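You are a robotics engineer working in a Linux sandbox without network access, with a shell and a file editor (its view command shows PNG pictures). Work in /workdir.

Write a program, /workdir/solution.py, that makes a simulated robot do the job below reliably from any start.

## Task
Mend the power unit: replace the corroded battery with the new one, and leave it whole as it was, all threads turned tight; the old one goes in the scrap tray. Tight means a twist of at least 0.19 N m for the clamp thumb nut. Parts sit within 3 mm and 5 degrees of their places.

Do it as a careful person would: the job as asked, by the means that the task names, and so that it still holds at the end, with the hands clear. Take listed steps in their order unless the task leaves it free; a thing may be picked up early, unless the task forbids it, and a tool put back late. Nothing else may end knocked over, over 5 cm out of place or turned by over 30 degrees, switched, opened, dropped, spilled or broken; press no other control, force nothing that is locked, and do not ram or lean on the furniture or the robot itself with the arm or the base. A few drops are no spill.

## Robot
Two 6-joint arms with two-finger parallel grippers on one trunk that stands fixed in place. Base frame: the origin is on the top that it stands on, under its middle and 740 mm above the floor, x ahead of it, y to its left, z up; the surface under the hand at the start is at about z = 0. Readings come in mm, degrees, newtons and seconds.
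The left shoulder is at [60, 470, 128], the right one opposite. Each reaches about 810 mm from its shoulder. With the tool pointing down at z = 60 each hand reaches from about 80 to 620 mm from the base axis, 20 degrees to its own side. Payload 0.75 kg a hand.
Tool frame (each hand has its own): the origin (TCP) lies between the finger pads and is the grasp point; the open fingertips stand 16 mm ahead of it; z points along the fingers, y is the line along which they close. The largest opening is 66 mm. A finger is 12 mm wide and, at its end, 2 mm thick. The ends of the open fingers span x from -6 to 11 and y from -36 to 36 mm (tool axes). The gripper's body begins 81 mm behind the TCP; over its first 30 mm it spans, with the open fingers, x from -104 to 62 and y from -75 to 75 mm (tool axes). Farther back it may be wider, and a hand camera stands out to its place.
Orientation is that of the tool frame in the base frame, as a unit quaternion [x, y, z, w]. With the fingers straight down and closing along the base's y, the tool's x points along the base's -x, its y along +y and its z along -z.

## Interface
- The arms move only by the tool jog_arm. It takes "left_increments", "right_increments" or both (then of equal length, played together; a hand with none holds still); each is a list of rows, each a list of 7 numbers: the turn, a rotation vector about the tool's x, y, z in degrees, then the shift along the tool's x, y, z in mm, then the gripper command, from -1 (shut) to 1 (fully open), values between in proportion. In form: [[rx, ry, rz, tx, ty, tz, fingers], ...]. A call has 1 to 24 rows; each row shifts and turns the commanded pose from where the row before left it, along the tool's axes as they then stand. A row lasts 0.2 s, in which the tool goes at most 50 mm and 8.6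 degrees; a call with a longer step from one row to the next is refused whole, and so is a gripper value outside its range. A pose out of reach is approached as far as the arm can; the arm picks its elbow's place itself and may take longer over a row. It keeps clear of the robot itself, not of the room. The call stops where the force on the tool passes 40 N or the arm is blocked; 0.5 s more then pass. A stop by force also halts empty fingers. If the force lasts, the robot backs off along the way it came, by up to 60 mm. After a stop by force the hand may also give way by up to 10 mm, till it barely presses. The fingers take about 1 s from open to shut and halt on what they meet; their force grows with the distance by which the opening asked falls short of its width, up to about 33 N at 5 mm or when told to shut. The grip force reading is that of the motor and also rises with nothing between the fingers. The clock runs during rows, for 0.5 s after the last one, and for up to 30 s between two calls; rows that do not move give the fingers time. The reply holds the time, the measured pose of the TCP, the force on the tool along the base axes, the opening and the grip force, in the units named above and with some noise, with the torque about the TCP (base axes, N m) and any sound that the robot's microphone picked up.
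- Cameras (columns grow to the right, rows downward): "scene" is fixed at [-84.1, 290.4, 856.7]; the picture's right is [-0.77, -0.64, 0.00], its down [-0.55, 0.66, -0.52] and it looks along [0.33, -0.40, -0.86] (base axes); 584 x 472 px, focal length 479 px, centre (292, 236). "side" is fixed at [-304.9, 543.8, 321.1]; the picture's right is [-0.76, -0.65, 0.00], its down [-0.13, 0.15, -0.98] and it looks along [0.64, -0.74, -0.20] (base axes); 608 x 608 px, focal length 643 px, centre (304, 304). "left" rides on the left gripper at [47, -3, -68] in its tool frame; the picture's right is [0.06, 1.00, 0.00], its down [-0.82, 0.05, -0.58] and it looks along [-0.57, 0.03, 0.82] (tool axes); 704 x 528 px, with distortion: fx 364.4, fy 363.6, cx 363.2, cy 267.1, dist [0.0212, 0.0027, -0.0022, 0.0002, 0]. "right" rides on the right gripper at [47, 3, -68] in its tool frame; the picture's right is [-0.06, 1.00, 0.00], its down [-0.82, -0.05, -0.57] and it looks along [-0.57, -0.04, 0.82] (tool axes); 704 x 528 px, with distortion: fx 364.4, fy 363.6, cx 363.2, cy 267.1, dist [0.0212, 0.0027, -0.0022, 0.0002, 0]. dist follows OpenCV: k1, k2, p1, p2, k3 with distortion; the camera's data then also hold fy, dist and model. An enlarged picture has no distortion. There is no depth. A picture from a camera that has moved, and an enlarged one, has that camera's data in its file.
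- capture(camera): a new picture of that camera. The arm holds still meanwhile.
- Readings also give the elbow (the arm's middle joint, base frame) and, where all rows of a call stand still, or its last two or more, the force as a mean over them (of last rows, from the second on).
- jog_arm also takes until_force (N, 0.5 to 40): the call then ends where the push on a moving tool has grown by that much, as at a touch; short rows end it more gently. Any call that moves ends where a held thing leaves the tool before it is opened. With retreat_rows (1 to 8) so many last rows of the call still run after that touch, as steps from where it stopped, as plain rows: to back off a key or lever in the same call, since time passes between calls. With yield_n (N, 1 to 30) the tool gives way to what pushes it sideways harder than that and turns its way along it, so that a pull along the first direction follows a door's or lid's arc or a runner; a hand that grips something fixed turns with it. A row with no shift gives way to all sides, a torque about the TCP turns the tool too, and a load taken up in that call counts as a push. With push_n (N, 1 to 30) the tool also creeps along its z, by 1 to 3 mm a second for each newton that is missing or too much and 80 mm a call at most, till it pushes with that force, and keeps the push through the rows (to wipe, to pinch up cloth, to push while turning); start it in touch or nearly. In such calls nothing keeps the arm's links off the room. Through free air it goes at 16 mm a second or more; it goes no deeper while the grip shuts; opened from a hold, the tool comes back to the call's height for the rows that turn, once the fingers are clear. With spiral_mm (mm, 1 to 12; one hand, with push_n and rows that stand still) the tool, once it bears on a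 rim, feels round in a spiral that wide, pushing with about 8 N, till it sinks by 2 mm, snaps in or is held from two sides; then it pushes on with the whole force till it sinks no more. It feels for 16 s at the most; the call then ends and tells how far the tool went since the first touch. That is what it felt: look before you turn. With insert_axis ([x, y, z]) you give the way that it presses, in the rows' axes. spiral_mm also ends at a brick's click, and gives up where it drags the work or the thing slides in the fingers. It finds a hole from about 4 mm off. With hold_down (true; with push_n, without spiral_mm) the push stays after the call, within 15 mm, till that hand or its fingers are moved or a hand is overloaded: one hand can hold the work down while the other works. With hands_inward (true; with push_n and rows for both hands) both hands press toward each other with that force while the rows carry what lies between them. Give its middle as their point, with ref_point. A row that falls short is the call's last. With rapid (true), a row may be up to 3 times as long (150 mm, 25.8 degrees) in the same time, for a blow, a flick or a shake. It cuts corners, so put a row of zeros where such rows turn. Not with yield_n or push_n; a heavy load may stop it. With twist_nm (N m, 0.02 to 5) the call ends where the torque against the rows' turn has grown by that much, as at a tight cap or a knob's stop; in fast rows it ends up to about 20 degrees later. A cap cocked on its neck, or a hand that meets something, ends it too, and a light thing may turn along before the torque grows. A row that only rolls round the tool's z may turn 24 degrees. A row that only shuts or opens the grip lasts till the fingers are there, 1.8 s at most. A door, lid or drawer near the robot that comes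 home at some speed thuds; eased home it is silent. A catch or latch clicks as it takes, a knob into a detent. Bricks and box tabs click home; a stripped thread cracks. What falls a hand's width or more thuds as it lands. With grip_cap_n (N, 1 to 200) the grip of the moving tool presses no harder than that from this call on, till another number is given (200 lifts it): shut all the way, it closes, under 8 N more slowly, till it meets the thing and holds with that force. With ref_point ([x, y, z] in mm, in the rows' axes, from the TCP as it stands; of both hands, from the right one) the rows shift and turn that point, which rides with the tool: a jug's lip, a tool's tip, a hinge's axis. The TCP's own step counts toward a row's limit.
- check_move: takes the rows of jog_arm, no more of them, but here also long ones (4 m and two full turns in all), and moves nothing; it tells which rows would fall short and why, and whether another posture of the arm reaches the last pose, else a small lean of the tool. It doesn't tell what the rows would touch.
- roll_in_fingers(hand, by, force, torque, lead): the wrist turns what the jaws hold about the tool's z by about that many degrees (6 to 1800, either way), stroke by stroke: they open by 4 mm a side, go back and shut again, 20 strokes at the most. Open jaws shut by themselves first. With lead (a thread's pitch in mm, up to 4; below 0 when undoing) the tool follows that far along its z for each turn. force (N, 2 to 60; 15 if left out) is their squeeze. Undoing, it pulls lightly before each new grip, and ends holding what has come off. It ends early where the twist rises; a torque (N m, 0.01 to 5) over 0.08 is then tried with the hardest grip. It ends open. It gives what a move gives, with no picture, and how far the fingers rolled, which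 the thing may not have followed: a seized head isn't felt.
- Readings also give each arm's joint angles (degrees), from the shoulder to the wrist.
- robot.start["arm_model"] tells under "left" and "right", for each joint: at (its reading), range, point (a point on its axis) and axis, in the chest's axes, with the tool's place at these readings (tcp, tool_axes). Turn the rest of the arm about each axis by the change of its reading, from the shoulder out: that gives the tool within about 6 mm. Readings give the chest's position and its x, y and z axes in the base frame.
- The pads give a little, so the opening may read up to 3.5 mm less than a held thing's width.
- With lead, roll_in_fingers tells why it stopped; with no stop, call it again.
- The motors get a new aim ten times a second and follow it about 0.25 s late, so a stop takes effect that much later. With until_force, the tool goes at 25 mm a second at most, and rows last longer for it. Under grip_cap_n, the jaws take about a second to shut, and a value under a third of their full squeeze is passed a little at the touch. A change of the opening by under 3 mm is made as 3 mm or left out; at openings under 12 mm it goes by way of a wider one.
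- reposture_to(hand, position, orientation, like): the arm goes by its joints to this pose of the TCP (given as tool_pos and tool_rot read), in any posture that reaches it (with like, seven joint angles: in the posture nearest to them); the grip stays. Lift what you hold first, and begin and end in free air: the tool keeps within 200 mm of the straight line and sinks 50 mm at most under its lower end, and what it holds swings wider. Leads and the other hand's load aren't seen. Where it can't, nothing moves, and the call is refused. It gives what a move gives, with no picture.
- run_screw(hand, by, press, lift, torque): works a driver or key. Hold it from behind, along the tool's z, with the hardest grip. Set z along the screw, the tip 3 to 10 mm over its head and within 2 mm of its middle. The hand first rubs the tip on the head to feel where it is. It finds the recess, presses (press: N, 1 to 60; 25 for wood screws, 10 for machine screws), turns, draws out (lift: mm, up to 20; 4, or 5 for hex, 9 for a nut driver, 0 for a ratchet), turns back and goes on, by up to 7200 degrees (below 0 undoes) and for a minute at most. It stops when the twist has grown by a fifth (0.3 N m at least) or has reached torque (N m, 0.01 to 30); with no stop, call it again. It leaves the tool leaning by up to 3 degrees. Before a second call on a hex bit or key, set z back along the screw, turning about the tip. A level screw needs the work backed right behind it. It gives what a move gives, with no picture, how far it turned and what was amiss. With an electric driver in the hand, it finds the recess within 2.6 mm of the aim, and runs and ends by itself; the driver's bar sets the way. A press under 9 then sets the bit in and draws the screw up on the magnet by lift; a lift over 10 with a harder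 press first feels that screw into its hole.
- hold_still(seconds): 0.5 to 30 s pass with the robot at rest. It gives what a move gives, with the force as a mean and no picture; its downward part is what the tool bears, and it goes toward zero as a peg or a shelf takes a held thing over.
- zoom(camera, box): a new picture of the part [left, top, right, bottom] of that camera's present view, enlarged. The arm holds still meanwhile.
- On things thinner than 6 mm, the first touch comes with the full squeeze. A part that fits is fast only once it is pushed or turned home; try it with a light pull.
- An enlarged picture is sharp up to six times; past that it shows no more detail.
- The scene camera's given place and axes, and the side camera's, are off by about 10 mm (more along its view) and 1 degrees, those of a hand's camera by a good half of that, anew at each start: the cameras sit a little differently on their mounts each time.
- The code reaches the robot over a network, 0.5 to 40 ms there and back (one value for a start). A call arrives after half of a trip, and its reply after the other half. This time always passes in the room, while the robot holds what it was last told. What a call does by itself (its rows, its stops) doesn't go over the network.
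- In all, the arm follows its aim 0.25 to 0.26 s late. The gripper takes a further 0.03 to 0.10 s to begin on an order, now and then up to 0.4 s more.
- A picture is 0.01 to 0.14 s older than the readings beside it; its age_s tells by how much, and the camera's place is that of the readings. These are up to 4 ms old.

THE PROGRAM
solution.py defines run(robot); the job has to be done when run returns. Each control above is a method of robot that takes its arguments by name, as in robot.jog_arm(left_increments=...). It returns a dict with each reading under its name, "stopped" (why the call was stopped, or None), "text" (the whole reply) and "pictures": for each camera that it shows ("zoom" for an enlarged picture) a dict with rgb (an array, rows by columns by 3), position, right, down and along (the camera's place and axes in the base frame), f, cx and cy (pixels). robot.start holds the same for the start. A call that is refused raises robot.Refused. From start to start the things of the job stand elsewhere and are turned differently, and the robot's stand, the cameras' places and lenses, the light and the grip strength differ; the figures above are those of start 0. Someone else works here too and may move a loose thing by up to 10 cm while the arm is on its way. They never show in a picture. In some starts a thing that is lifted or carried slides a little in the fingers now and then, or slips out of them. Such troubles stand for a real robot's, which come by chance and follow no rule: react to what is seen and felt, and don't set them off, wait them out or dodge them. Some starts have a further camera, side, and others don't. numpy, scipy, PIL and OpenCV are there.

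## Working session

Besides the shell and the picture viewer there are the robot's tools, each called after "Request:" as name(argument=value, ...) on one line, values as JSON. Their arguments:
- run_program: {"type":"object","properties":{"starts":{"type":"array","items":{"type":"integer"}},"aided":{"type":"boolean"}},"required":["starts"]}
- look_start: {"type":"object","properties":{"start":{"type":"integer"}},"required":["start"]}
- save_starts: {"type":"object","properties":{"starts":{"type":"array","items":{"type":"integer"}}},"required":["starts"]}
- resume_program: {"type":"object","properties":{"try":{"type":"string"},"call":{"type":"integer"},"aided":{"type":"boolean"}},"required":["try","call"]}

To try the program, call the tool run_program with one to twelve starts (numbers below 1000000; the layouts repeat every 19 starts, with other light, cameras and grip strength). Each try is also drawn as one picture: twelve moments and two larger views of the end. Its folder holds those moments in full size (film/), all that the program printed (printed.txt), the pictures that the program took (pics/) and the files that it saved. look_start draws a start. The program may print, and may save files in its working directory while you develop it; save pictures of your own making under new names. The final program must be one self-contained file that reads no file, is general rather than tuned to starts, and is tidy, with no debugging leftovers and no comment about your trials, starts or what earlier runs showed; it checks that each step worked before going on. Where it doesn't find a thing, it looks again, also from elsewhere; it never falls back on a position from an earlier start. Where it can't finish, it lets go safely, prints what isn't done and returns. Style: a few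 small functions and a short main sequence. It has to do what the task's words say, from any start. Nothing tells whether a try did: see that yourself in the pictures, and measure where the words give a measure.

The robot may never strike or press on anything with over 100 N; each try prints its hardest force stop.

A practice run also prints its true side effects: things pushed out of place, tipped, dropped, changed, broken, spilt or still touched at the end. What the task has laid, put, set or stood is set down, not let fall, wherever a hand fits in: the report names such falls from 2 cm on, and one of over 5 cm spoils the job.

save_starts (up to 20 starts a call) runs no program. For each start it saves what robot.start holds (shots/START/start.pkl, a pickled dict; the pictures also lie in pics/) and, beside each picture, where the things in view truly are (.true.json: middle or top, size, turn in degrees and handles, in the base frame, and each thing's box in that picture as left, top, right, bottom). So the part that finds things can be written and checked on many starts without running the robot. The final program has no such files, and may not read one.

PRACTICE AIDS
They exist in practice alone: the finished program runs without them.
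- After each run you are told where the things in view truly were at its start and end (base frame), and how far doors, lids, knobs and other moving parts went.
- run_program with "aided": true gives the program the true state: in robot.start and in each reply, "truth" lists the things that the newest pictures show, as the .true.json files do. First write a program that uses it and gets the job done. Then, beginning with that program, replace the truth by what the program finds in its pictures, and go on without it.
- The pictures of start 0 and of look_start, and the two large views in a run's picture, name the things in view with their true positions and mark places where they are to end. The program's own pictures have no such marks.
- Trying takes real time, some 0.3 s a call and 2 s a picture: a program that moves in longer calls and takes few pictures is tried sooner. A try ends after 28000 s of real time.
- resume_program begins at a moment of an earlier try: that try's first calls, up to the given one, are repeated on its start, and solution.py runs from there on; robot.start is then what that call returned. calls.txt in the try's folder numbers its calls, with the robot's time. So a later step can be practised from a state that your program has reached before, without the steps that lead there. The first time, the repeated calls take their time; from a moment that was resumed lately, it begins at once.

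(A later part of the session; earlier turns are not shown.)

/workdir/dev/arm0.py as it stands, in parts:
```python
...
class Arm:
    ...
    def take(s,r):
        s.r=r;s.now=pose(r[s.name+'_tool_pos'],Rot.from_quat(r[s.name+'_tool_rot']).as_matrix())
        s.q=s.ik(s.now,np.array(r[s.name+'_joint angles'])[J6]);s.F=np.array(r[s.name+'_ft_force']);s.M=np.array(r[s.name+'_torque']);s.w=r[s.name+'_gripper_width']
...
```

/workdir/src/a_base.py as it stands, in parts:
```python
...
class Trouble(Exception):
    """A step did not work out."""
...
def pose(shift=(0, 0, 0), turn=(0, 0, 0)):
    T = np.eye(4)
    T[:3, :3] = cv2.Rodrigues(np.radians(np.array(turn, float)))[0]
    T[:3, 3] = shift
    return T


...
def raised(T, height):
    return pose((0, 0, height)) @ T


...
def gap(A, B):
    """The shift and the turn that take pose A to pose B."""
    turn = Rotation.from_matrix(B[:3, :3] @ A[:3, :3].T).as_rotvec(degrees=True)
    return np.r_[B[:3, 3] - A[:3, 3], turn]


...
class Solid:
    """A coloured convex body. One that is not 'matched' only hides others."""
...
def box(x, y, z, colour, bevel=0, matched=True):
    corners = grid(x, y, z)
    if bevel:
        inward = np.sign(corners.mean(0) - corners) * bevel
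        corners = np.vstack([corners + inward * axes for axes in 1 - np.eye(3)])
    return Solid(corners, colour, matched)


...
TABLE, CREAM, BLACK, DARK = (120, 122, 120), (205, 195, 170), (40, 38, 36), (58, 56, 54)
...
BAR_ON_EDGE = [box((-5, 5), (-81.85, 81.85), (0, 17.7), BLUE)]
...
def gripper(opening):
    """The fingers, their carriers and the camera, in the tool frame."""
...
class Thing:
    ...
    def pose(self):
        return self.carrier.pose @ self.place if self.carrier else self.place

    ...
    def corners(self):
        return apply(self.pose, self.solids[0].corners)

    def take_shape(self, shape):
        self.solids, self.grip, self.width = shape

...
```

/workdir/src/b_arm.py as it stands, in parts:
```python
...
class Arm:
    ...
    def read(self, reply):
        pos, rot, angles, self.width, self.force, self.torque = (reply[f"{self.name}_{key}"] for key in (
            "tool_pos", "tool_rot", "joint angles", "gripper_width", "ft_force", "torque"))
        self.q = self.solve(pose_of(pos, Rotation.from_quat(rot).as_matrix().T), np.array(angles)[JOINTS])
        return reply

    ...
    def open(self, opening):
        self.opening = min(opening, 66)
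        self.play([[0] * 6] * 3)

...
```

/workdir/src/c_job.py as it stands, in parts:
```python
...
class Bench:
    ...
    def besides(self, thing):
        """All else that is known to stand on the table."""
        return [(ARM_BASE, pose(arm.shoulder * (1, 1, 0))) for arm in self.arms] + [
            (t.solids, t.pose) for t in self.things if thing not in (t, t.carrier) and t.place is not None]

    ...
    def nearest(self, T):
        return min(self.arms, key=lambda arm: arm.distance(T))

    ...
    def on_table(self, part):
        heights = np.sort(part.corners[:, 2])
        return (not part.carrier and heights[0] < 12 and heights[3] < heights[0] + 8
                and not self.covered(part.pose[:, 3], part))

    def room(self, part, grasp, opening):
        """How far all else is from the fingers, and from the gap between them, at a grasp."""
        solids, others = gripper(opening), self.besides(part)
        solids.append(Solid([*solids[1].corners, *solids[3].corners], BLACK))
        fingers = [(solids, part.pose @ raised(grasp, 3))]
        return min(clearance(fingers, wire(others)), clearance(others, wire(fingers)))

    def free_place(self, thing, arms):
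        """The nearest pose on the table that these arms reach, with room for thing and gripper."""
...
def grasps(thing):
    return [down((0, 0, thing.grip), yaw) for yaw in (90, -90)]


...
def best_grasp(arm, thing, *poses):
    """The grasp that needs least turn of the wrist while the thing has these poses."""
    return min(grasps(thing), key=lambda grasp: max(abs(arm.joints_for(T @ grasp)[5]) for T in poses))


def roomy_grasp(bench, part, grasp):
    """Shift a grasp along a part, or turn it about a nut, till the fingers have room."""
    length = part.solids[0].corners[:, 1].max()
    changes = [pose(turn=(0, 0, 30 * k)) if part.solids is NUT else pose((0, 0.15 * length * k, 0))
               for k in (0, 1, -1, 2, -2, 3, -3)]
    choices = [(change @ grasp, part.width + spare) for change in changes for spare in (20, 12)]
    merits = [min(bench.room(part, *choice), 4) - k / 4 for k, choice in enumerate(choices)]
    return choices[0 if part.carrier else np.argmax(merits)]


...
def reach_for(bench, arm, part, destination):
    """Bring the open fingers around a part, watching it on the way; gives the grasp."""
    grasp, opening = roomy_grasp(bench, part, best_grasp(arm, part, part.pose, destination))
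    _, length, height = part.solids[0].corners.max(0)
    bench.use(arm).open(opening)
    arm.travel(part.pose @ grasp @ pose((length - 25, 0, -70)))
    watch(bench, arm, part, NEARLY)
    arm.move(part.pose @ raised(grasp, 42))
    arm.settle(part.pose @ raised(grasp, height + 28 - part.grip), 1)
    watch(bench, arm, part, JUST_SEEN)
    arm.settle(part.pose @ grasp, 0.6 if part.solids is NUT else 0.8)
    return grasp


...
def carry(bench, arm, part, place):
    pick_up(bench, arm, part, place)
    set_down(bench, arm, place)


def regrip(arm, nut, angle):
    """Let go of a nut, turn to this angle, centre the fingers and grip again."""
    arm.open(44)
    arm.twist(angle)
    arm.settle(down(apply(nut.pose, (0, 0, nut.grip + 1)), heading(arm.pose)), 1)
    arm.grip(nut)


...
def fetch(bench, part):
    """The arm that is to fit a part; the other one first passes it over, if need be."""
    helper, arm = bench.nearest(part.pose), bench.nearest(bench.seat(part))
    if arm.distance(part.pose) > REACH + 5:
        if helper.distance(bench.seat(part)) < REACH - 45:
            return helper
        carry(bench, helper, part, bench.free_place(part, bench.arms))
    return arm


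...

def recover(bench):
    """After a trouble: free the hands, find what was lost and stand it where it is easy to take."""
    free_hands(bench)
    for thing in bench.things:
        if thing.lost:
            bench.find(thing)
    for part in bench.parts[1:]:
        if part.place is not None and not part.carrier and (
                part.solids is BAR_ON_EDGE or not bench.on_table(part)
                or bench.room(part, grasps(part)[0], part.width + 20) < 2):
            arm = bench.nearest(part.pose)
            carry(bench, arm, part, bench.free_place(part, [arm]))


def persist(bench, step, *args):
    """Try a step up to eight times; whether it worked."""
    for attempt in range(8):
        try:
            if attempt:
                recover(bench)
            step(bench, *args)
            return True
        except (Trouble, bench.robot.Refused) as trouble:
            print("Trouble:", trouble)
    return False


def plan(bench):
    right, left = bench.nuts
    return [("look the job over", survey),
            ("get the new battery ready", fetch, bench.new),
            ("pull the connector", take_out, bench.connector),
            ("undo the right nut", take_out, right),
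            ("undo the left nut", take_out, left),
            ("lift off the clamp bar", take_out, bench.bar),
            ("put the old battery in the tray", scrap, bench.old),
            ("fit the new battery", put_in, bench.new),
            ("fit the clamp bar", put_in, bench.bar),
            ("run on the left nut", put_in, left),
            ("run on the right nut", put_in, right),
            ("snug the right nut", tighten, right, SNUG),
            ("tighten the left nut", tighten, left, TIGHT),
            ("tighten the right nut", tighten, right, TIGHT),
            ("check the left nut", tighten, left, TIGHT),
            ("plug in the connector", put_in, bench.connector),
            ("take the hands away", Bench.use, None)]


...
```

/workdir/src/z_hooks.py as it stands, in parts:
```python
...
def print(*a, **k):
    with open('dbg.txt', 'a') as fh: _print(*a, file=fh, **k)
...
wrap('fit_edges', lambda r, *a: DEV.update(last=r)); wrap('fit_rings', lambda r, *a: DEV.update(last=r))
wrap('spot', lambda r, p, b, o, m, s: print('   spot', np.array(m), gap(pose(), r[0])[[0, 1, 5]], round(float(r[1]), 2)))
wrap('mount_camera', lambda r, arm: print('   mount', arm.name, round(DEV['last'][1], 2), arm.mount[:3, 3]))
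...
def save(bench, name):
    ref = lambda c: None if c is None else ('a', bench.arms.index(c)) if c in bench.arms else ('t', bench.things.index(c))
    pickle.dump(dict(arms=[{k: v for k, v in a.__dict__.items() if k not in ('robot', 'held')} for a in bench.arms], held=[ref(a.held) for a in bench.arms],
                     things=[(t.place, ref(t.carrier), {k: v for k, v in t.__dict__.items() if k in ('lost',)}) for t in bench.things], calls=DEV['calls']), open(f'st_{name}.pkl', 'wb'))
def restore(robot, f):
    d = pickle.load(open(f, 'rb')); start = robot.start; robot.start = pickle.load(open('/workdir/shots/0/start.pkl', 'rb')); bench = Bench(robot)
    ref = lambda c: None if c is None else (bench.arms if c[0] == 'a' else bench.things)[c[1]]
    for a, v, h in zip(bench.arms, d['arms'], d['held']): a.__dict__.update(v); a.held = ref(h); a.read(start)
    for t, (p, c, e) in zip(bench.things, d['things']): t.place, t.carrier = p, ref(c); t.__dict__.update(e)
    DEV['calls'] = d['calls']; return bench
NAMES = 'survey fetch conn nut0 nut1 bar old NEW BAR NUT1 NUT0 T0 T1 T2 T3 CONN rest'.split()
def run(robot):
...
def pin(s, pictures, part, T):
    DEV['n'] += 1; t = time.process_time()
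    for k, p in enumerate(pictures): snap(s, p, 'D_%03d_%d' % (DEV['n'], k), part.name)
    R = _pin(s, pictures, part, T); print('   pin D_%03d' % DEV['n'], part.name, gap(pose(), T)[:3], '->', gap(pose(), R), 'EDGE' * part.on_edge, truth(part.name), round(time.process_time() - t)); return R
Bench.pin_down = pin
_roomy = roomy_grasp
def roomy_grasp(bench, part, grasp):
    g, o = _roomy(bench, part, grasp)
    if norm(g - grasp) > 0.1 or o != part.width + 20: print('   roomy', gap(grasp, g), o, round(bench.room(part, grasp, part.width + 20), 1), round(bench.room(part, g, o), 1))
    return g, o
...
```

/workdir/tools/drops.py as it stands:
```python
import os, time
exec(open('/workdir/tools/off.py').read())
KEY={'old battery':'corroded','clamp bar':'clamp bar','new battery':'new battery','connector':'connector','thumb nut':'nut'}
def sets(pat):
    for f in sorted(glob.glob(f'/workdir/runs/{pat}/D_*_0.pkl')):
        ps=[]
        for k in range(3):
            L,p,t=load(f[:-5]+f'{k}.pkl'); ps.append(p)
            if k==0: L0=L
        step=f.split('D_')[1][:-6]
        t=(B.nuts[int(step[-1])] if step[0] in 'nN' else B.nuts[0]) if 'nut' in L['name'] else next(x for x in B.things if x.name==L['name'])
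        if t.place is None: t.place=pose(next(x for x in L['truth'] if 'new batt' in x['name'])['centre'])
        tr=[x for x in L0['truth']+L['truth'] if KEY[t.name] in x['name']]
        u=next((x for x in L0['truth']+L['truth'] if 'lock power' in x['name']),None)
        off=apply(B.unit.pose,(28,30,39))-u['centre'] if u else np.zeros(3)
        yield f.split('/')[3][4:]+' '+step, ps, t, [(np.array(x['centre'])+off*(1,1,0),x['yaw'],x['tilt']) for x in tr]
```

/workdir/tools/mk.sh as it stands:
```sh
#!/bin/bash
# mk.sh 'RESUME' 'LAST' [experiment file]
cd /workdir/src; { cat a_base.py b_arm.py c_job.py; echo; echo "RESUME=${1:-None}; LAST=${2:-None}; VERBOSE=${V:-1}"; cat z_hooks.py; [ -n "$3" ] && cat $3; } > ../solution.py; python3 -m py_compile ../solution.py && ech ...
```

View /tmp/a.png

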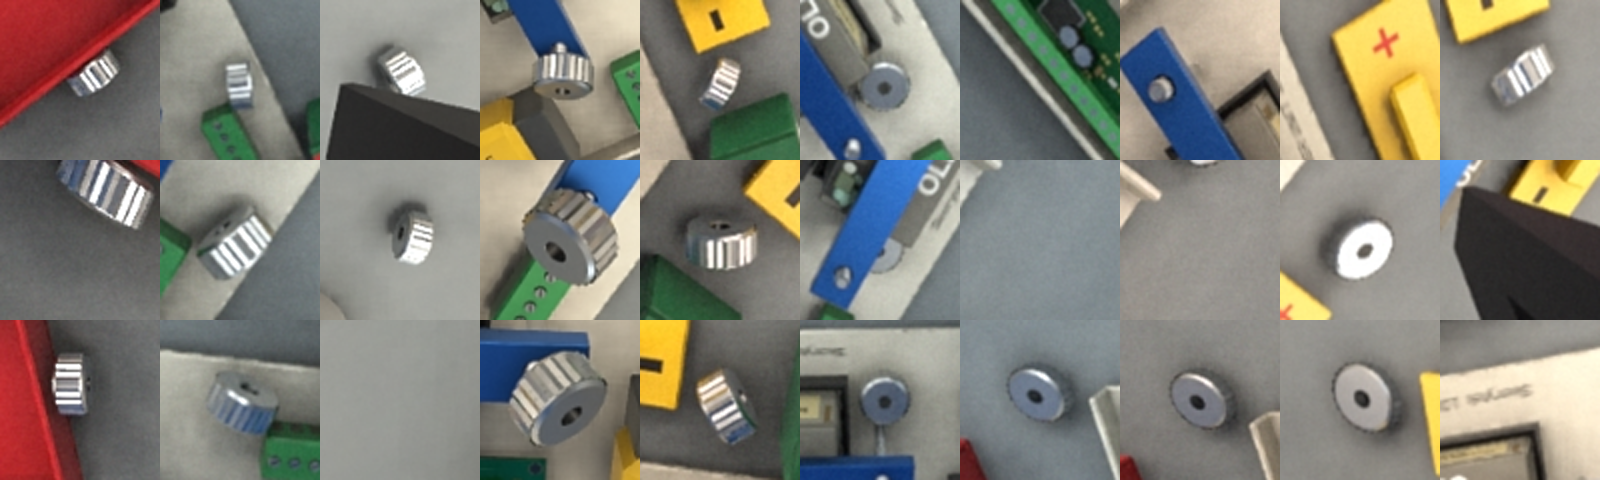

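```bash
cat /tmp/d5.py
```

```text
exec(open('/workdir/tools/drops.py').read())
def fit_knurl(picture, guess, others, span, scale=2):
    steps = np.arange(-(span+20) * scale, (span+20) * scale + 1) / scale
    pixels = picture.pixels(guess, grid(steps, steps, [21]).reshape(len(steps), -1, 3))
    image = np.log(sample(picture.image, pixels).mean(-1) + 20)
    fine = cv2.GaussianBlur(image, (0, 0), .3*scale) - cv2.GaussianBlur(image, (0, 0), S*scale)
    slope = (np.gradient(fine, axis=0) + 1j * np.gradient(fine, axis=1)) * scale
    known, clear = picture.render(others)
    slope *= sample(clear * np.float32((known == TABLE).all(-1)|(known == CREAM).all(-1)), pixels) > 0.95
    lines = slope ** 2 / (abs(slope) ** 2 + C ** 2)
    blur=lambda f,s: cv2.GaussianBlur(f.real,(0,0),s*scale)+1j*cv2.GaussianBlur(f.imag,(0,0),s*scale)
    near,far=blur(lines,4),blur(lines,12)
    score=(abs(near)-2*abs(far))[20*scale:-20*scale,20*scale:-20*scale]
    k=np.unravel_index(score.argmax(), score.shape)
    return guess@pose((*(np.array(k)/scale-span),0),(0,0,np.degrees(np.angle(near[k[0]+20*scale,k[1]+20*scale]))/2-90)),score.max()
S=float(os.environ.get('S',1)); C=float(os.environ.get('C',.05))
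for name,ps,t,tr in sets('068*'):
    t=t if t.solids is NUT else B.nuts[0]
    side=[x for x in tr if x[2]==90]
    out=''
    for p in ps:
        ax=p.place[:3,3]+(p.place[:3,2]-.3*p.place[:3,1])*p.place[2,3]
        T,s=fit_knurl(p,pose((*ax[:2],0)),B.besides(t),140)
        e=min([norm(x[0][:2]-T[:2,3]) for x in side],default=999)
        out+=f' | {s:.2f} {T[:2,3].astype(int)} y{heading(T):.0f} {"HIT %.0f"%e if e<15 else ""}'
    print(f'{name:14s}',out,[(x[0].astype(int).tolist(),x[1]) for x in side[:1]])
```

```bash
cd /workdir; python3 - <<'E'
c=open('src/c_job.py').read(); z=open('src/z_hooks.py').read()
def sub(s,x,y):
    assert s.count(x)==1,(s.count(x),x); return s.replace(x,y)
c=sub(c,'''        solids, others = gripper(opening), self.besides(part)
        solids.append(Solid([*solids[1].corners, *solids[3].corners], BLACK))
        fingers = [(solids, part.pose @ raised(grasp, 3))]
''','''        between, others = box((-8, 8), (-opening / 2, opening / 2), (-80, 16), BLACK), self.besides(part)
        fingers = [([*gripper(opening), between], part.pose @ raised(grasp, 3))]
''')
c=sub(c,'''    """Shift a grasp along a part, or turn it about a nut, till the fingers have room."""
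    length''','''    """A grasp and an opening with room for the fingers, shifted or turned if need be; or None."""
    if part.carrier:
        return grasp, part.width + 20
    length''')
c=sub(c,'''    merits = [min(bench.room(part, *choice), 4) - k / 4 for k, choice in enumerate(choices)]
    return choices[0 if part.carrier else np.argmax(merits)]
''','''    rooms = np.minimum([bench.room(part, *choice) for choice in choices], 4)
    best = np.argmax(rooms - np.arange(len(rooms)) / 4)
    return choices[best] if rooms[best] > -3 else None
''')
c=sub(c,'''    grasp, opening = roomy_grasp(bench, part, best_grasp(arm, part, part.pose, destination))
    _, length, height = part.solids[0].corners.max(0)
''','''    choice = roomy_grasp(bench, part, best_grasp(arm, part, part.pose, destination))
    if not choice:
        part.lost = True
        raise Trouble(f"the fingers have no room around the {part.name}")
    (grasp, opening), (_, length, height) = choice, part.solids[0].corners.max(0)
''')
c=sub(c,'''def regrip(arm''','''def set_aside(bench, part):
    arm = bench.nearest(part.pose)
    carry(bench, arm, part, bench.free_place(part, [arm]))


def regrip(arm''')
c=sub(c,'''        arm = bench.nearest(part.pose)
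        carry(bench, arm, part, bench.free_place(part, [arm]))


def scrap''','''        set_aside(bench, part)


def scrap''')
c=sub(c,'''    """The arm that is to fit a part; the other one first passes it over, if need be."""
''','''    """The arm that is to fit a part, which is first brought to where that arm can take it well."""
    while (part.solids is BAR_ON_EDGE or not bench.on_table(part)
           or bench.room(part, grasps(part)[0], part.width + 20) < 1):
        set_aside(bench, part)
''')
c=sub(c,'''def recover(bench):
    """After a trouble: free the hands, find what was lost and stand it where it is easy to take."""
''','''def clear_unit(bench):
    """Take off whatever has fallen on the unit, as far as the fingers get at it."""
    for part in (bench.bar, bench.connector, bench.new, *bench.nuts):
        if (part.place is not None and not part.carrier and not bench.on_table(part)
                and roomy_grasp(bench, part, grasps(part)[0])):
            set_aside(bench, part)


def recover(bench):
    """After a trouble: free the hands and find what was lost."""
''')
i,j=c.index('    for part in bench.parts[1:]:'),c.index('def persist(')
c=c[:i]+'    clear_unit(bench)\n\n\n'+c[j:]
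c=sub(c,'''            ("fit the new battery"''','''            ("clear the unit", clear_unit),
            ("fit the new battery"''')
c=c.replace('''    while (part.solids is BAR_ON_EDGE or not bench.on_table(part)
           or bench''','''    if (part.solids is BAR_ON_EDGE or not bench.on_table(part)
            or bench''')
z=sub(z,'bar old NEW','bar old clear NEW')
z=sub(z,'''gap(pose(), R), 'EDGE' * part.on_edge,''','''gap(pose(), R[0]), round(R[1], 2), [s[0] is part.solids for s in part.shapes].index(True),''')
z=sub(z,'''    g, o = _roomy(bench, part, grasp)
''','''    if not (r := _roomy(bench, part, grasp)): return print('   no room', part.name)
    g, o = r
''')
z=sub(z,"lambda r, p, b, o, m, s: print(","lambda r, p, b, o, m, s, *h: h or print(")
z=sub(z,"if k in ('lost',)})","if k in ('lost',)}, [s[0] is t.solids for s in t.shapes].index(True))")
z=sub(z,"for t, (p, c, e) in zip(bench.things, d['things']): t.place, t.carrier = p, ref(c); t.__dict__.update(e)","for t, (p, c, e, *k) in zip(bench.things, d['things']): t.place, t.carrier = p, ref(c); t.__dict__.update(e); t.take_shape(t.shapes[sum(k)])")
open('src/c_job.py','w').write(c); open('src/z_hooks.py','w').write(z)
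E
cat > /tmp/names.py <<'E'
import ast,sys,builtins,symtable
src=open(sys.argv[1]).read(); top=symtable.symtable(src,'x','exec'); known={s.get_name() for s in top.get_symbols() if s.is_assigned() or s.is_imported() or s.is_namespace()}|set(dir(builtins))
used=set()
def walk(t):
    for s in t.get_symbols():
        if s.is_referenced() and (s.is_global() or t is top):
            used.add(s.get_name())
            if s.get_name() not in known: print('undefined',t.get_name(),s.get_name())
    for c in t.get_children(): walk(c)
walk(top); print('unused',known-set(dir(builtins))-used)
tree=ast.parse(src); attrs={n.attr for n in ast.walk(tree) if isinstance(n,ast.Attribute) and isinstance(n.ctx,ast.Load)}
defs={n.name for c in tree.body if isinstance(c,ast.ClassDef) for n in c.body if isinstance(n,ast.FunctionDef)}|{n.attr for n in ast.walk(tree) if isinstance(n,ast.Attribute) and isinstance(n.ctx,ast.Store)}
print('unused attrs',defs-attrs-{'__init__'}); print('foreign attrs',' '.join(sorted(attrs-defs))) if len(sys.argv)>2 else 0
E
cat src/a_base.py src/b_arm.py src/c_job.py > /tmp/cat.py; python3 /tmp/names.py /tmp/cat.py; for s in 10 12 2 4 16; do echo $s $(grep '^==' runs/071_start$s/dbg.txt | tr -d '=' | tr '\n' ' '); done
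```

```text
unused {'run'}
unused attrs set()
10 survey call 0 fetch call 48 conn call 81 nut0 call 116 nut1 call 187 end call 408
12 survey call 0 fetch call 51 conn call 51 nut0 call 78 nut1 call 154 bar call 233 old call 266 end call 540
2 survey call 0 fetch call 51 conn call 110 nut0 call 169 nut1 call 251 bar call 330 old call 356 end call 598
4 survey call 0 fetch call 51 conn call 105 nut0 call 138 nut1 call 220 bar call 298 old call 330 end call 623
16 survey call 0 fetch call 51 conn call 51 nut0 call 76 nut1 call 154 bar call 268 old call 295 end call 858
```

```bash
cd /workdir; sed -i 's/^SEED = .*/SEED = 2; SKIP = (); CHANCE = dict(fetch=.2, conn=.2, nut0=.15, nut1=.15, bar=.3, old=.9, NEW=.3, BAR=.3, NUT1=.15, NUT0=.15, CONN=.2)/' src/x8.py; tools/mk.sh None None x8.py; python3 /tmp/names.py solution.py | grep undefined
```

```text
built
```

Request:
run_program(starts=[16], aided=true)

```text
start 16: the program ran to its end; ended at 1500 s after 939 calls; force stops 0; side effects: none; picture: runs/072_start16/film.png
truly, at the start (base frame, mm): new battery middle [389.0, 221.0, 28.0], turned -83.0 degrees; battery clamp bar middle [213.0, 20.0, 64.0], turned -90.0 degrees; clamp thumb nut middle [213.0, 88.0, 75.0], turned -90.0 degrees; clamp thumb nut middle [213.0, -48.0, 75.0], turned -90.0 degrees; battery connector middle [242.0, 20.0, 72.0], turned -90.0 degrees; corroded battery middle [213.0, 20.0, 35.0], turned -90.0 degrees; scrap tray top [251.0, -240.0, 4.0], turned -90.0 degrees; leaflet middle [522.0, -68.0, 133.0], turned -84.0 degrees; lock power unit middle [241.0, 50.0, 39.0], turned -90.0 degrees; scrap tray middle [251.0, -240.0, 15.0], turned -90.0 degrees
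truly, at the end (base frame, mm): new battery middle [213.0, 19.0, 34.0], turned -90.0 degrees; battery clamp bar middle [214.0, 19.0, 64.0], turned -90.0 degrees; clamp thumb nut middle [213.0, 88.0, 75.0], turned 43.0 degrees; clamp thumb nut middle [213.0, -48.0, 75.0], turned 37.0 degrees; battery connector middle [242.0, 20.0, 72.0], turned -90.0 degrees; corroded battery middle [250.0, -236.0, 32.0], turned 88.0 degrees; scrap tray top [251.0, -240.0, 4.0], turned -90.0 degrees; scrap tray middle [251.0, -240.0, 15.0], turned -90.0 degrees; product box middle [646.0, -470.0, 30.0], turned -93.0 degrees
```

```bash
cd /workdir; cat > tools/rep2.py <<'E'
import sys, glob, re
for d in sorted(sum([glob.glob(f'/workdir/runs/{p}*') for p in sys.argv[1:]], [])):
    step = ''; out = []
    for l in open(d + '/dbg.txt'):
        if l.startswith('=='): step = l.split()[1]
        if 'DROP' in l: out.append(f'\n   {step}: DROP')
        elif l.startswith('  !!') and not any(w in l for w in ('feel_ar', 'as much as was asked', 'held from two', 'left the tool', 'slipped out', 'too little')): out.append(' !' + step + l[4:].split('<')[0][:48].replace('the ', '') + '<' + ','.join(l.split('<')[-1].split()[:3]))
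        elif 'pin D' in l and step != 'survey': out.append(' pin' + re.sub(r'\s+', ' ', l.split('->')[1]).replace('. ', ' ')[:78])
        elif 'no room' in l: out.append(' noroom')
        if l.startswith('NOT DONE') or 'Traceback' in l: out.append('\n   ' + l.strip())
    print(d.split('/')[-1], ''.join(out)[:1500])
E
python3 tools/rep2.py 072
```

```text
072_start16 
   old: DROP pin [207.7 13.5 10 -0.7 1.5 -0.7] 0.4 0 [213 15 41]y-89t8 16  pin [201.4 25.5 13.5 2.7 4.9 0.8] 0.49 0 [213 15 41]y-89t8 16 
   NEW: DROP pin [293.2 102.7 39.5 19.8 -13 -5 ] 0.43 0 [287 93 65]y-94t21 5  pin [286.7 102.3 37.7 21.1 -5.2 -3.4] 0.5 0 [287 93 65]y-94t21 5  !NUT1 #552 thumb nut is not where it was thought <look,look,watch pin [147 208 0 0 0 0.] 0.82 0 [153 208 6]y-146t0 [ 168 -110 6]y-97t0 2 
```

Request:
run_program(starts=[1,2,4,10,12,7], aided=true)

```text
start 1: the program ran to its end; ended at 1786 s after 845 calls; force stops 0; side effects: none; picture: runs/073_start1/film.png
truly, at the start (base frame, mm): new battery middle [435.0, 88.0, 28.0], turned 110.0 degrees; battery clamp bar middle [263.0, -80.0, 64.0], turned -90.0 degrees; clamp thumb nut middle [263.0, -12.0, 75.0], turned -90.0 degrees; clamp thumb nut middle [263.0, -148.0, 75.0], turned -90.0 degrees; battery connector middle [292.0, -80.0, 72.0], turned -90.0 degrees; corroded battery middle [263.0, -80.0, 35.0], turned -90.0 degrees; scrap tray top [301.0, -340.0, 4.0], turned -90.0 degrees; lock power unit middle [291.0, -50.0, 39.0], turned -90.0 degrees; scrap tray middle [301.0, -340.0, 15.0], turned -90.0 degrees; leaflet middle [643.0, -8.0, 133.0], turned -89.0 degrees
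truly, at the end (base frame, mm): new battery middle [170.0, 2.0, 28.0], turned -91.0 degrees; battery clamp bar middle [263.0, -80.0, 64.0], turned -89.0 degrees; clamp thumb nut middle [204.0, -26.0, 12.0], turned 7.0 degrees; clamp thumb nut middle [213.0, -210.0, 6.0], turned -105.0 degrees; battery connector middle [172.0, -109.0, 13.0], turned -89.0 degrees; corroded battery middle [263.0, -80.0, 35.0], turned -90.0 degrees; scrap tray top [301.0, -340.0, 4.0], turned -90.0 degrees; scrap tray middle [301.0, -340.0, 15.0], turned -90.0 degrees; lock power unit middle [291.0, -50.0, 39.0], turned -90.0 degrees
NOT DONE nut1 845

start 2: the program ran to its end; ended at 2457 s after 994 calls; force stops 0; side effects: none; picture: runs/073_start2/film.png
truly, at the start (base frame, mm): new battery middle [262.0, 190.0, 28.0], turned 36.0 degrees; battery clamp bar middle [213.0, -80.0, 64.0], turned -90.0 degrees; clamp thumb nut middle [213.0, -12.0, 75.0], turned -90.0 degrees; clamp thumb nut middle [213.0, -148.0, 75.0], turned -90.0 degrees; battery connector middle [242.0, -80.0, 72.0], turned -90.0 degrees; corroded battery middle [213.0, -80.0, 35.0], turned -90.0 degrees; scrap tray top [251.0, -340.0, 4.0], turned -90.0 degrees; lock power unit middle [241.0, -50.0, 39.0], turned -90.0 degrees; leaflet middle [567.0, 17.0, 133.0], turned -85.0 degrees; scrap tray middle [251.0, -340.0, 15.0], turned -90.0 degrees; product box middle [646.0, -570.0, 30.0], turned -93.0 degrees
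truly, at the end (base frame, mm): new battery middle [127.0, -80.0, 28.0], turned -94.0 degrees; battery clamp bar middle [82.0, -260.0, 5.0], turned -91.0 degrees; clamp thumb nut middle [71.0, -138.0, 6.0], turned -20.0 degrees; clamp thumb nut middle [141.0, -258.0, 6.0], turned -105.0 degrees; battery connector middle [123.0, -188.0, 13.0], turned -91.0 degrees; corroded battery middle [191.0, -99.0, 47.0], turned -111.0 degrees; scrap tray top [251.0, -340.0, 4.0], turned -90.0 degrees; scrap tray middle [251.0, -340.0, 15.0], turned -90.0 degrees; product box middle [646.0, -570.0, 30.0], turned -93.0 degrees; sealed screw tub middle [646.0, 430.0, 32.0], turned -86.0 degrees; lock power unit middle [240.0, -51.0, 39.0], turned -90.0 degrees; terminal block middle [586.0, 530.0, 8.0], turned -83.0 degrees; leaflet middle [567.0, 17.0, 133.0], turned -85.0 degrees
NOT DONE old 994

start 4: the program ran to its end; ended at 2886 s after 1786 calls; force stops 0; side effects: none; picture: runs/073_start4/film.png
truly, at the start (base frame, mm): new battery middle [397.0, 210.0, 28.0], turned -33.0 degrees; battery clamp bar middle [263.0, -30.0, 64.0], turned -90.0 degrees; clamp thumb nut middle [263.0, 38.0, 75.0], turned -90.0 degrees; clamp thumb nut middle [263.0, -98.0, 75.0], turned -90.0 degrees; battery connector middle [292.0, -30.0, 72.0], turned -90.0 degrees; corroded battery middle [263.0, -30.0, 35.0], turned -90.0 degrees; scrap tray top [301.0, -290.0, 4.0], turned -90.0 degrees; lock power unit middle [291.0, 0.0, 39.0], turned -90.0 degrees; scrap tray middle [301.0, -290.0, 15.0], turned -90.0 degrees; leaflet middle [597.0, -112.0, 133.0], turned -94.0 degrees
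truly, at the end (base frame, mm): new battery middle [262.0, -30.0, 35.0], turned -90.0 degrees; battery clamp bar middle [263.0, -30.0, 64.0], turned -91.0 degrees; clamp thumb nut middle [263.0, 38.0, 76.0], turned -125.0 degrees; clamp thumb nut middle [251.0, -142.0, 13.0], turned -1.0 degrees; battery connector middle [173.0, -97.0, 13.0], turned -90.0 degrees; corroded battery middle [305.0, -288.0, 32.0], turned -88.0 degrees; scrap tray top [301.0, -290.0, 4.0], turned -90.0 degrees; scrap tray middle [301.0, -290.0, 15.0], turned -90.0 degrees; lock power unit middle [291.0, 0.0, 39.0], turned -90.0 degrees; leaflet middle [597.0, -112.0, 133.0], turned -94.0 degrees
NOT DONE NUT0 1786

start 10: the program ran to its end; ended at 1510 s after 649 calls; force stops 0; side effects: none; picture: runs/073_start10/film.png
truly, at the start (base frame, mm): new battery middle [341.0, 100.0, 28.0], turned 102.0 degrees; battery clamp bar middle [263.0, -180.0, 64.0], turned -90.0 degrees; clamp thumb nut middle [263.0, -112.0, 75.0], turned -90.0 degrees; clamp thumb nut middle [263.0, -248.0, 75.0], turned -90.0 degrees; battery connector middle [292.0, -180.0, 72.0], turned -90.0 degrees; corroded battery middle [263.0, -180.0, 35.0], turned -90.0 degrees; scrap tray top [301.0, -440.0, 4.0], turned -90.0 degrees; terminal block middle [636.0, 430.0, 8.0], turned -83.0 degrees; scrap tray middle [301.0, -440.0, 15.0], turned -90.0 degrees; sealed screw tub middle [696.0, 330.0, 32.0], turned -86.0 degrees; leaflet middle [543.0, -189.0, 133.0], turned -91.0 degrees; lock power unit middle [291.0, -150.0, 39.0], turned -90.0 degrees
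truly, at the end (base frame, mm): new battery middle [246.0, 49.0, 28.0], turned -10.0 degrees; battery clamp bar middle [135.0, -249.0, 5.0], turned -89.0 degrees; clamp thumb nut middle [192.0, -59.0, 6.0], turned 166.0 degrees; clamp thumb nut middle [208.0, -309.0, 6.0], turned -75.0 degrees; battery connector middle [177.0, -176.0, 13.0], turned -90.0 degrees; corroded battery middle [276.0, -192.0, 65.0], turned -61.0 degrees; scrap tray top [301.0, -440.0, 4.0], turned -90.0 degrees; leaflet middle [635.0, -159.0, 133.0], turned -75.0 degrees; scrap tray middle [301.0, -440.0, 15.0], turned -90.0 degrees; product box middle [696.0, -670.0, 30.0], turned -93.0 degrees; lock power unit middle [291.0, -150.0, 39.0], turned -90.0 degrees
NOT DONE old 649

start 12: the program ran to its end; ended at 1558 s after 982 calls; force stops 1, the hardest at 51 N; side effects: none; picture: runs/073_start12/film.png
truly, at the start (base frame, mm): new battery middle [122.0, 203.0, 28.0], turned -137.0 degrees; battery clamp bar middle [163.0, -30.0, 64.0], turned -90.0 degrees; clamp thumb nut middle [163.0, 38.0, 75.0], turned -90.0 degrees; clamp thumb nut middle [163.0, -98.0, 75.0], turned -90.0 degrees; battery connector middle [192.0, -30.0, 72.0], turned -90.0 degrees; corroded battery middle [163.0, -30.0, 35.0], turned -90.0 degrees; scrap tray top [201.0, -290.0, 4.0], turned -90.0 degrees; leaflet middle [473.0, 38.0, 133.0], turned -77.0 degrees; lock power unit middle [191.0, 0.0, 39.0], turned -90.0 degrees; scrap tray middle [201.0, -290.0, 15.0], turned -90.0 degrees
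truly, at the end (base frame, mm): new battery middle [162.0, -31.0, 34.0], turned -90.0 degrees; battery clamp bar middle [164.0, -30.0, 64.0], turned -90.0 degrees; clamp thumb nut middle [163.0, 38.0, 75.0], turned 24.0 degrees; clamp thumb nut middle [163.0, -98.0, 75.0], turned -150.0 degrees; battery connector middle [192.0, -30.0, 72.0], turned -90.0 degrees; corroded battery middle [204.0, -307.0, 26.0], turned -90.0 degrees; scrap tray top [202.0, -310.0, 4.0], turned -91.0 degrees; scrap tray middle [202.0, -310.0, 15.0], turned -91.0 degrees; product box middle [596.0, -520.0, 30.0], turned -93.0 degrees

start 7: the program ran to its end; ended at 1401 s after 887 calls; force stops 1, the hardest at 40 N; side effects: none; picture: runs/073_start7/film.png
truly, at the start (base frame, mm): new battery middle [249.0, 99.0, 28.0], turned 137.0 degrees; battery clamp bar middle [213.0, -180.0, 64.0], turned -90.0 degrees; clamp thumb nut middle [213.0, -112.0, 75.0], turned -90.0 degrees; clamp thumb nut middle [213.0, -248.0, 75.0], turned -90.0 degrees; battery connector middle [242.0, -180.0, 72.0], turned -90.0 degrees; corroded battery middle [213.0, -180.0, 35.0], turned -90.0 degrees; scrap tray top [251.0, -440.0, 4.0], turned -90.0 degrees; scrap tray middle [251.0, -440.0, 15.0], turned -90.0 degrees; terminal block middle [586.0, 430.0, 8.0], turned -83.0 degrees; sealed screw tub middle [646.0, 330.0, 32.0], turned -86.0 degrees; lock power unit middle [241.0, -150.0, 39.0], turned -90.0 degrees; leaflet middle [524.0, -150.0, 133.0], turned -94.0 degrees
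truly, at the end (base frame, mm): new battery middle [212.0, -183.0, 34.0], turned -89.0 degrees; battery clamp bar middle [211.0, -183.0, 64.0], turned -90.0 degrees; clamp thumb nut middle [210.0, -115.0, 75.0], turned -11.0 degrees; clamp thumb nut middle [212.0, -251.0, 75.0], turned 20.0 degrees; battery connector middle [240.0, -183.0, 72.0], turned -90.0 degrees; corroded battery middle [249.0, -436.0, 26.0], turned -90.0 degrees; scrap tray top [251.0, -440.0, 4.0], turned -90.0 degrees; scrap tray middle [251.0, -440.0, 15.0], turned -90.0 degrees; terminal block middle [586.0, 430.0, 8.0], turned -83.0 degrees; lock power unit middle [239.0, -153.0, 39.0], turned -89.0 degrees; leaflet middle [524.0, -150.0, 133.0], turned -94.0 degrees
```

```bash
cd /workdir; python3 tools/rep2.py 073 | cut -c1-900
```

```text
073_start1 
   nut1: DROP pin [269.5 -12.1 50 0 0 180 ] 0.27 0 [204 -26 12]y7t90 [ 213 -210 6]y-105t0 2  pin [251.4 66.7 10 0 0 180 ] 0.25 0 [204 -26 12]y7t90 [ 213 -210 6]y-105t0 2  pin [311.2 -40.9 50 0 0 180 ] 0.26 0 [204 -26 12]y7t90 [ 213 -210 6]y-105t0 2  !nut1 #366 thumb nut can't be found <module>,_run_code pin [269.2 -14.1 55 0 0 180 ] 0.3 0 [204 -26 12]y7t90 [ 213 -210 6]y-105t0 2  pin [251.4 67.2 10 0 0 180 ] 0.26 0 [204 -26 12]y7t90 [ 213 -210 6]y-105t0 2  pin [311.3 -41.1 50 0 0 180 ] 0.26 0 [204 -26 12]y7t90 [ 213 -210 6]y-105t0 2  !nut1 #444 thumb nut can't be found <module>,_run_code pin [269.7 -12.3 50 0 0 180 ] 0.3 0 [204 -26 12]y7t90 [ 213 -210 6]y-105t0 2  pin [271.7 -7.6 50 0 0 180 ] 0.26 0 [204 -26 12]y7t90 [ 213 -210 6]y-105t0 2  pin [251.7 67.6 10 0 0 180 ] 0.26 0 [204 -26 12]y7t90 [ 213 -210 6]y-105t0 2  pin [312 -44.8 55 0 0 180 ] 0.26 0 [204 -26 12]y7t90 [ 213 -210 6]y-105
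073_start10 
   fetch: DROP pin [250.6 49.2 -0.3 0.1 0.1 78.1] 0.61 0 [246 49 28]y-10t0 6 
   old: DROP pin [ 285.3 -197.3 34.4 6.3 -4.4 -90.2] 0.35 0 [ 276 -192 65]y-61t73 17  pin [ 282.8 -239.5 15 17.5 -26.8 86.8] 0.38 1 [ 276 -192 65]y-61t73 15  pin [ 284.5 -205.6 19.1 0.7 -8 -91.4] 0.31 1 [ 276 -192 65]y-61t73 14  pin [275.1 -55.6 18.3 14.3 -2.8 32.8] 0.33 2 [ 276 -192 65]y-61t73 15  pin [ 282.5 -204.7 30.5 1.4 -12.3 -86.5] 0.31 0 [ 276 -192 65]y-61t73 14  pin [ 274.1 -460 29.2 8 -3.9 -1.6] 0.35 1 [ 276 -192 65]y-61t73 14  pin [ 301.7 -202.6 22.4 0.6 -13.8 3.6] 0.4 2 [ 276 -192 65]y-61t73 15  !old #392 old battery can't be found <module>,_run_code pin [ 271.5 -199.1 28 -12.4 3 -89.4] 0.37 0 [ 276 -192 65]y-61t73 15  pin [ 220.3 -224.9 52.6 -0.7 -0.6 -1.1] 0.44 1 [ 276 -192 65]y-61t73 15  pin [ 262.1 -159.6 0.3 8.2 0.9 -19.7] 0.3 2 [ 276 -192 65]y-61t73 15  pin [270.9 -82.2 0.6 -7.7 -2.9 -2.1] 0.48 1 [ 276 -192 65]y-61t73 14  !old #438 old battery is not where it was though
073_start12 
   old: DROP pin [ 264.7 -179.9 -2.2 0.7 -0.9 -70.9] 0.76 1 [ 263 -181 22]y-161t90 18  !old #300 clamp bar is not where it was thought <look,look,watch pin [ 355.9 -179.8 -0.1 -0.4 1.5 12.8] 0.86 0 [ 355 -178 5]y-77t0 11 
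   NEW: DROP !NEW #370 new battery is not where it was though<look,look,line_up !NEW #401 stopped in row 3 (left hand): force on<play,play,jog pin [120.9 319.6 1.4 -0.1 -0.2 -28.1] 0.78 0 [122 320 28]y-118t0 5 
   BAR: DROP pin [231.7 -80.9 18.2 -5.8 0.6 3.1] 0.75 0 [230 -80 24]y-86t6 10 
073_start2 
   old: DROP pin [ 187.6 -104.2 3.9 1.2 6.4 -18.8] 0.25 0 [191 -99 47]y-111t54 17  pin [ 181.3 -153.8 36.9 -4.8 -3.8 -90.1] 0.35 1 [191 -99 47]y-111t54 15  pin [ 187.3 -107.1 22.9 -10.7 2.8 -21.1] 0.31 0 [191 -99 47]y-111t54 14  pin [ 208.7 -152.2 20.4 6.4 -2.9 -89.8] 0.37 1 [191 -99 47]y-111t54 15  pin [177.4 -96.6 12.7 5.9 0.4 -27.4] 0.27 0 [191 -99 47]y-111t54 15  pin [ 189.7 -107 26.7 -14.4 -20.9 -17.4] 0.36 1 [191 -99 47]y-111t54 14  pin [ 187.6 -106.3 21.8 -7.7 -12.6 -21.8] 0.32 1 [191 -99 47]y-111t54 16  pin [ 208.2 -320.6 0.3 2.6 2.9 -179.7] 0.19 0 [191 -99 47]y-111t54 15  pin [ 207 -340.9 42.4 -2.8 17.6 -0.1] 0.19 0 [191 -99 47]y-111t54 15  !old #408 old battery can't be found <module>,_run_code pin [ 185.5 -105 15 -5.6 -12.5 -22.7] 0.28 0 [191 -99 47]y-111t54 15  pin [ 181.6 -102.5 16 -4.7 -1.4 -22 ] 0.39 1 [191 -99 47]y-111t54 14  pin [ 192.6 -105.2 12 -7.7 0.1 -22.1] 0.3 0 [1
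073_start4  pin [391 210.9 -0.4 0 -0.3 57 ] 0.69 0 [396 211 28]y-33t0 6  !fetch #82 new battery is not where it was thought<look,look,watch pin [437.5 242 -0.2 0.5 -0.3 52.4] 0.7 0 [443 241 28]y-38t0 6 
   old: DROP pin [256.8 -29.9 14.5 -0.8 -2 0.6] 0.52 1 [263 -30 35]y-90t0 14  !old #393 old battery is not where it was though<look,look,watch pin [257.5 -30.2 6.1 -0.6 -0.6 0.3] 0.68 0 [263 -30 35]y-90t0 14  pin [109 -98.7 -2.2 0.1 0.4 -7 ] 0.9 0 [114 -95 5]y-98t0 10 
   NUT0: DROP pin [ 222.5 -161.5 0 0 0 0 ] 0.76 0 [263 38 76]y-125t0 [ 227 -161 6]y-168t180 2  !NUT0 #823 thumb nut does not go in <module>,_run_code pin [ 208.2 -167.7 0 0 0 0 ] 0.7 0 [263 38 76]y-125t0 [ 212 -166 6]y-161t179 2  !NUT0 #1003 thumb nut does not go in <module>,_run_code pin [ 208.6 -165.7 0 0 0 0 ] 0.71 0 [263 38 76]y-125t0 [ 213 -165 6]y-162t180 2  !NUT0 #1174 thumb nut does not go in <module>,_run_code pin [ 210.6 -168.5 0 0 0 0 ] 0.68 0 [263 38 76]y-125t0 [ 215 -167 6]y-162t180 2  !NUT0 #1370 thumb nut does not go in <module>,_run_code pin [ 209.4 -167.1 0 0 0 0 ] 0.71 0 [263 38 76]y-125t0 [ 214 -166 6]y-161t180 2  !NUT0 #1553 thumb nut does not go in <module>,_run_code pin [ 208.5 -169.8 0 0 0 0 ] 0.71 0 [263 38 76]y-125t0 [ 213 -169 7]y-161t177 2  !NUT0 #1747 thumb nut does not go in <module>,_run_code pin [ 207 -168.8 0 0 0 0 ] 0.7 0 [263 38 76]y-125t0 [ 211 -167 6]y
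   NOT DONE NUT0
073_start7 
   fetch: DROP pin [ 232.3 86.4 -0.1 -0.2 0.3 -166.1] 0.74 0 [222 85 28]y105t0 6  !fetch #81 new battery is not where it was thought<look,look,watch pin [ 293.6 81.7 -0.4 -0.7 0.2 -167.4] 0.78 0 [283 81 28]y104t0 6 
   nut1: DROP pin [ 224.9 -111.9 75 0 0 180 ] 0.66 0 [ 212 -112 81]y40t0 [ 121 -253 6]y-82t0 2  !nut1 #317 stopped in row 5 (right hand): force o<play,play,twist
   bar: DROP pin [ 80 -179.6 -0.1 -0.2 0.3 -0.7] 0.88 0 [ 69 -183 5]y-90t0 9 
   old: DROP pin [ 211.8 -181.2 50.2 -5.2 -15.1 -2.7] 0.3 0 [ 176 -198 39]y-123t97 14  pin [ 191.5 -195.6 17 7 -0.4 -34.7] 0.47 1 [ 176 -198 39]y-123t97 15 
```

```bash
cd /workdir; awk '/== NEW/,/== BAR/' runs/073_start12/dbg.txt | cut -c1-210 | head -24
```

```text
== NEW call 348
  L040 #353 new batte q0.70 d [ 3.8  2.9  1.1  0.8 -1.6  0.1] at [125.5 202.4   2.3   0.2  -1.9 -46.6] [122 203  28]y-137t0
  L041 #357 new batte q0.65 d [-0.9 -1.5  1.1 -0.2 -0.1  0.1] at [123.8 202.    1.1  -0.2   0.  -46.4] [122 203  28]y-137t0
   hold left 42.6 [ 0.  -0.4 48.9]
  L042 #364 new batte q0.58 d [ 1.1  0.1  0.3 -0.2 -1.2  0. ] at [123.1 206.    9.5   1.1  -0.3 -45.7] [121 207  37]y-136t2
   DROP new battery [-17.4  80.7  91.4   0.9   0.5 -15.7]
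  !! #370 the new battery is not where it was thought to be < look look line_up insert put_in persist experiment
  L043 #370 new batte q0.25 d [ 2.1  3.5 -2.9  2.   0.   0.8] at [147.8  62.6  36.    6.3   0.1 -12.1] [144  69  54]y-103t10
Trouble: the new battery is not where it was thought to be
   place new battery [-93.7 160.3   0. ] 0.2 s
  L044 #375 new batte q0.59 d [ -0.    4.8 -12.6  -0.4  -0.3   0.2] at [ 80.4 233.4  18.2   1.4   0.5 -14.8] [ 80 237  45]y-105t3
   lower [ 10.3  97.6  -2.1   2.5  -0.3 -14.4] F [0.5, 1.0, 39.2]
   let go new battery [-81.2 260.4  -8.7   2.5  -0.  -14.4]
   spot [ 82.4 230.1] [124.4 321.1 -30. ] 0.38
   spot [ -7.6 230.1] [122.4 321.1 -30. ] 0.39
   spot [172.4 230.1] [121.4 319.1 -30. ] 0.38
   spot [280   0] [133. 319. -57.] 0.47
    #401 jog_arm  ['stopped in row 3 (left hand): the force on the tool passed its limit at 51 N (the readings are from after the stop); the commanded pose is now the measured one']
  !! #401 stopped in row 3 (left hand): the force on the tool passed its limit at 51 N (the readings are from after the stop); the commanded pose is now the measured one < play play jog move travel view overvie
Trouble: stopped in row 3 (left hand): the force on the tool passed its limit at 51 N (the readings are from after the stop); the commanded pose is now the measured one
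   spot [ 82.4 230.1] [121.4 318.1 -33. ] 0.68
   pin D_045 new battery [121.4 318.1   0. ] -> [120.9 319.6   1.4  -0.1  -0.2 -28.1] 0.78 0 [122 320  28]y-118t0 5
   place new battery [-33.7 310.3   0. ] 0.0 s
   roomy [  0.  -21.8   0.    0.    0.    0. ] 55 -7.7 4.4
```

```bash
cd /workdir; cp -r src src_bak8; tools/mk.sh None None; python3 /tmp/names.py solution.py | grep undefined
```

```text
built
undefined run experiment
```

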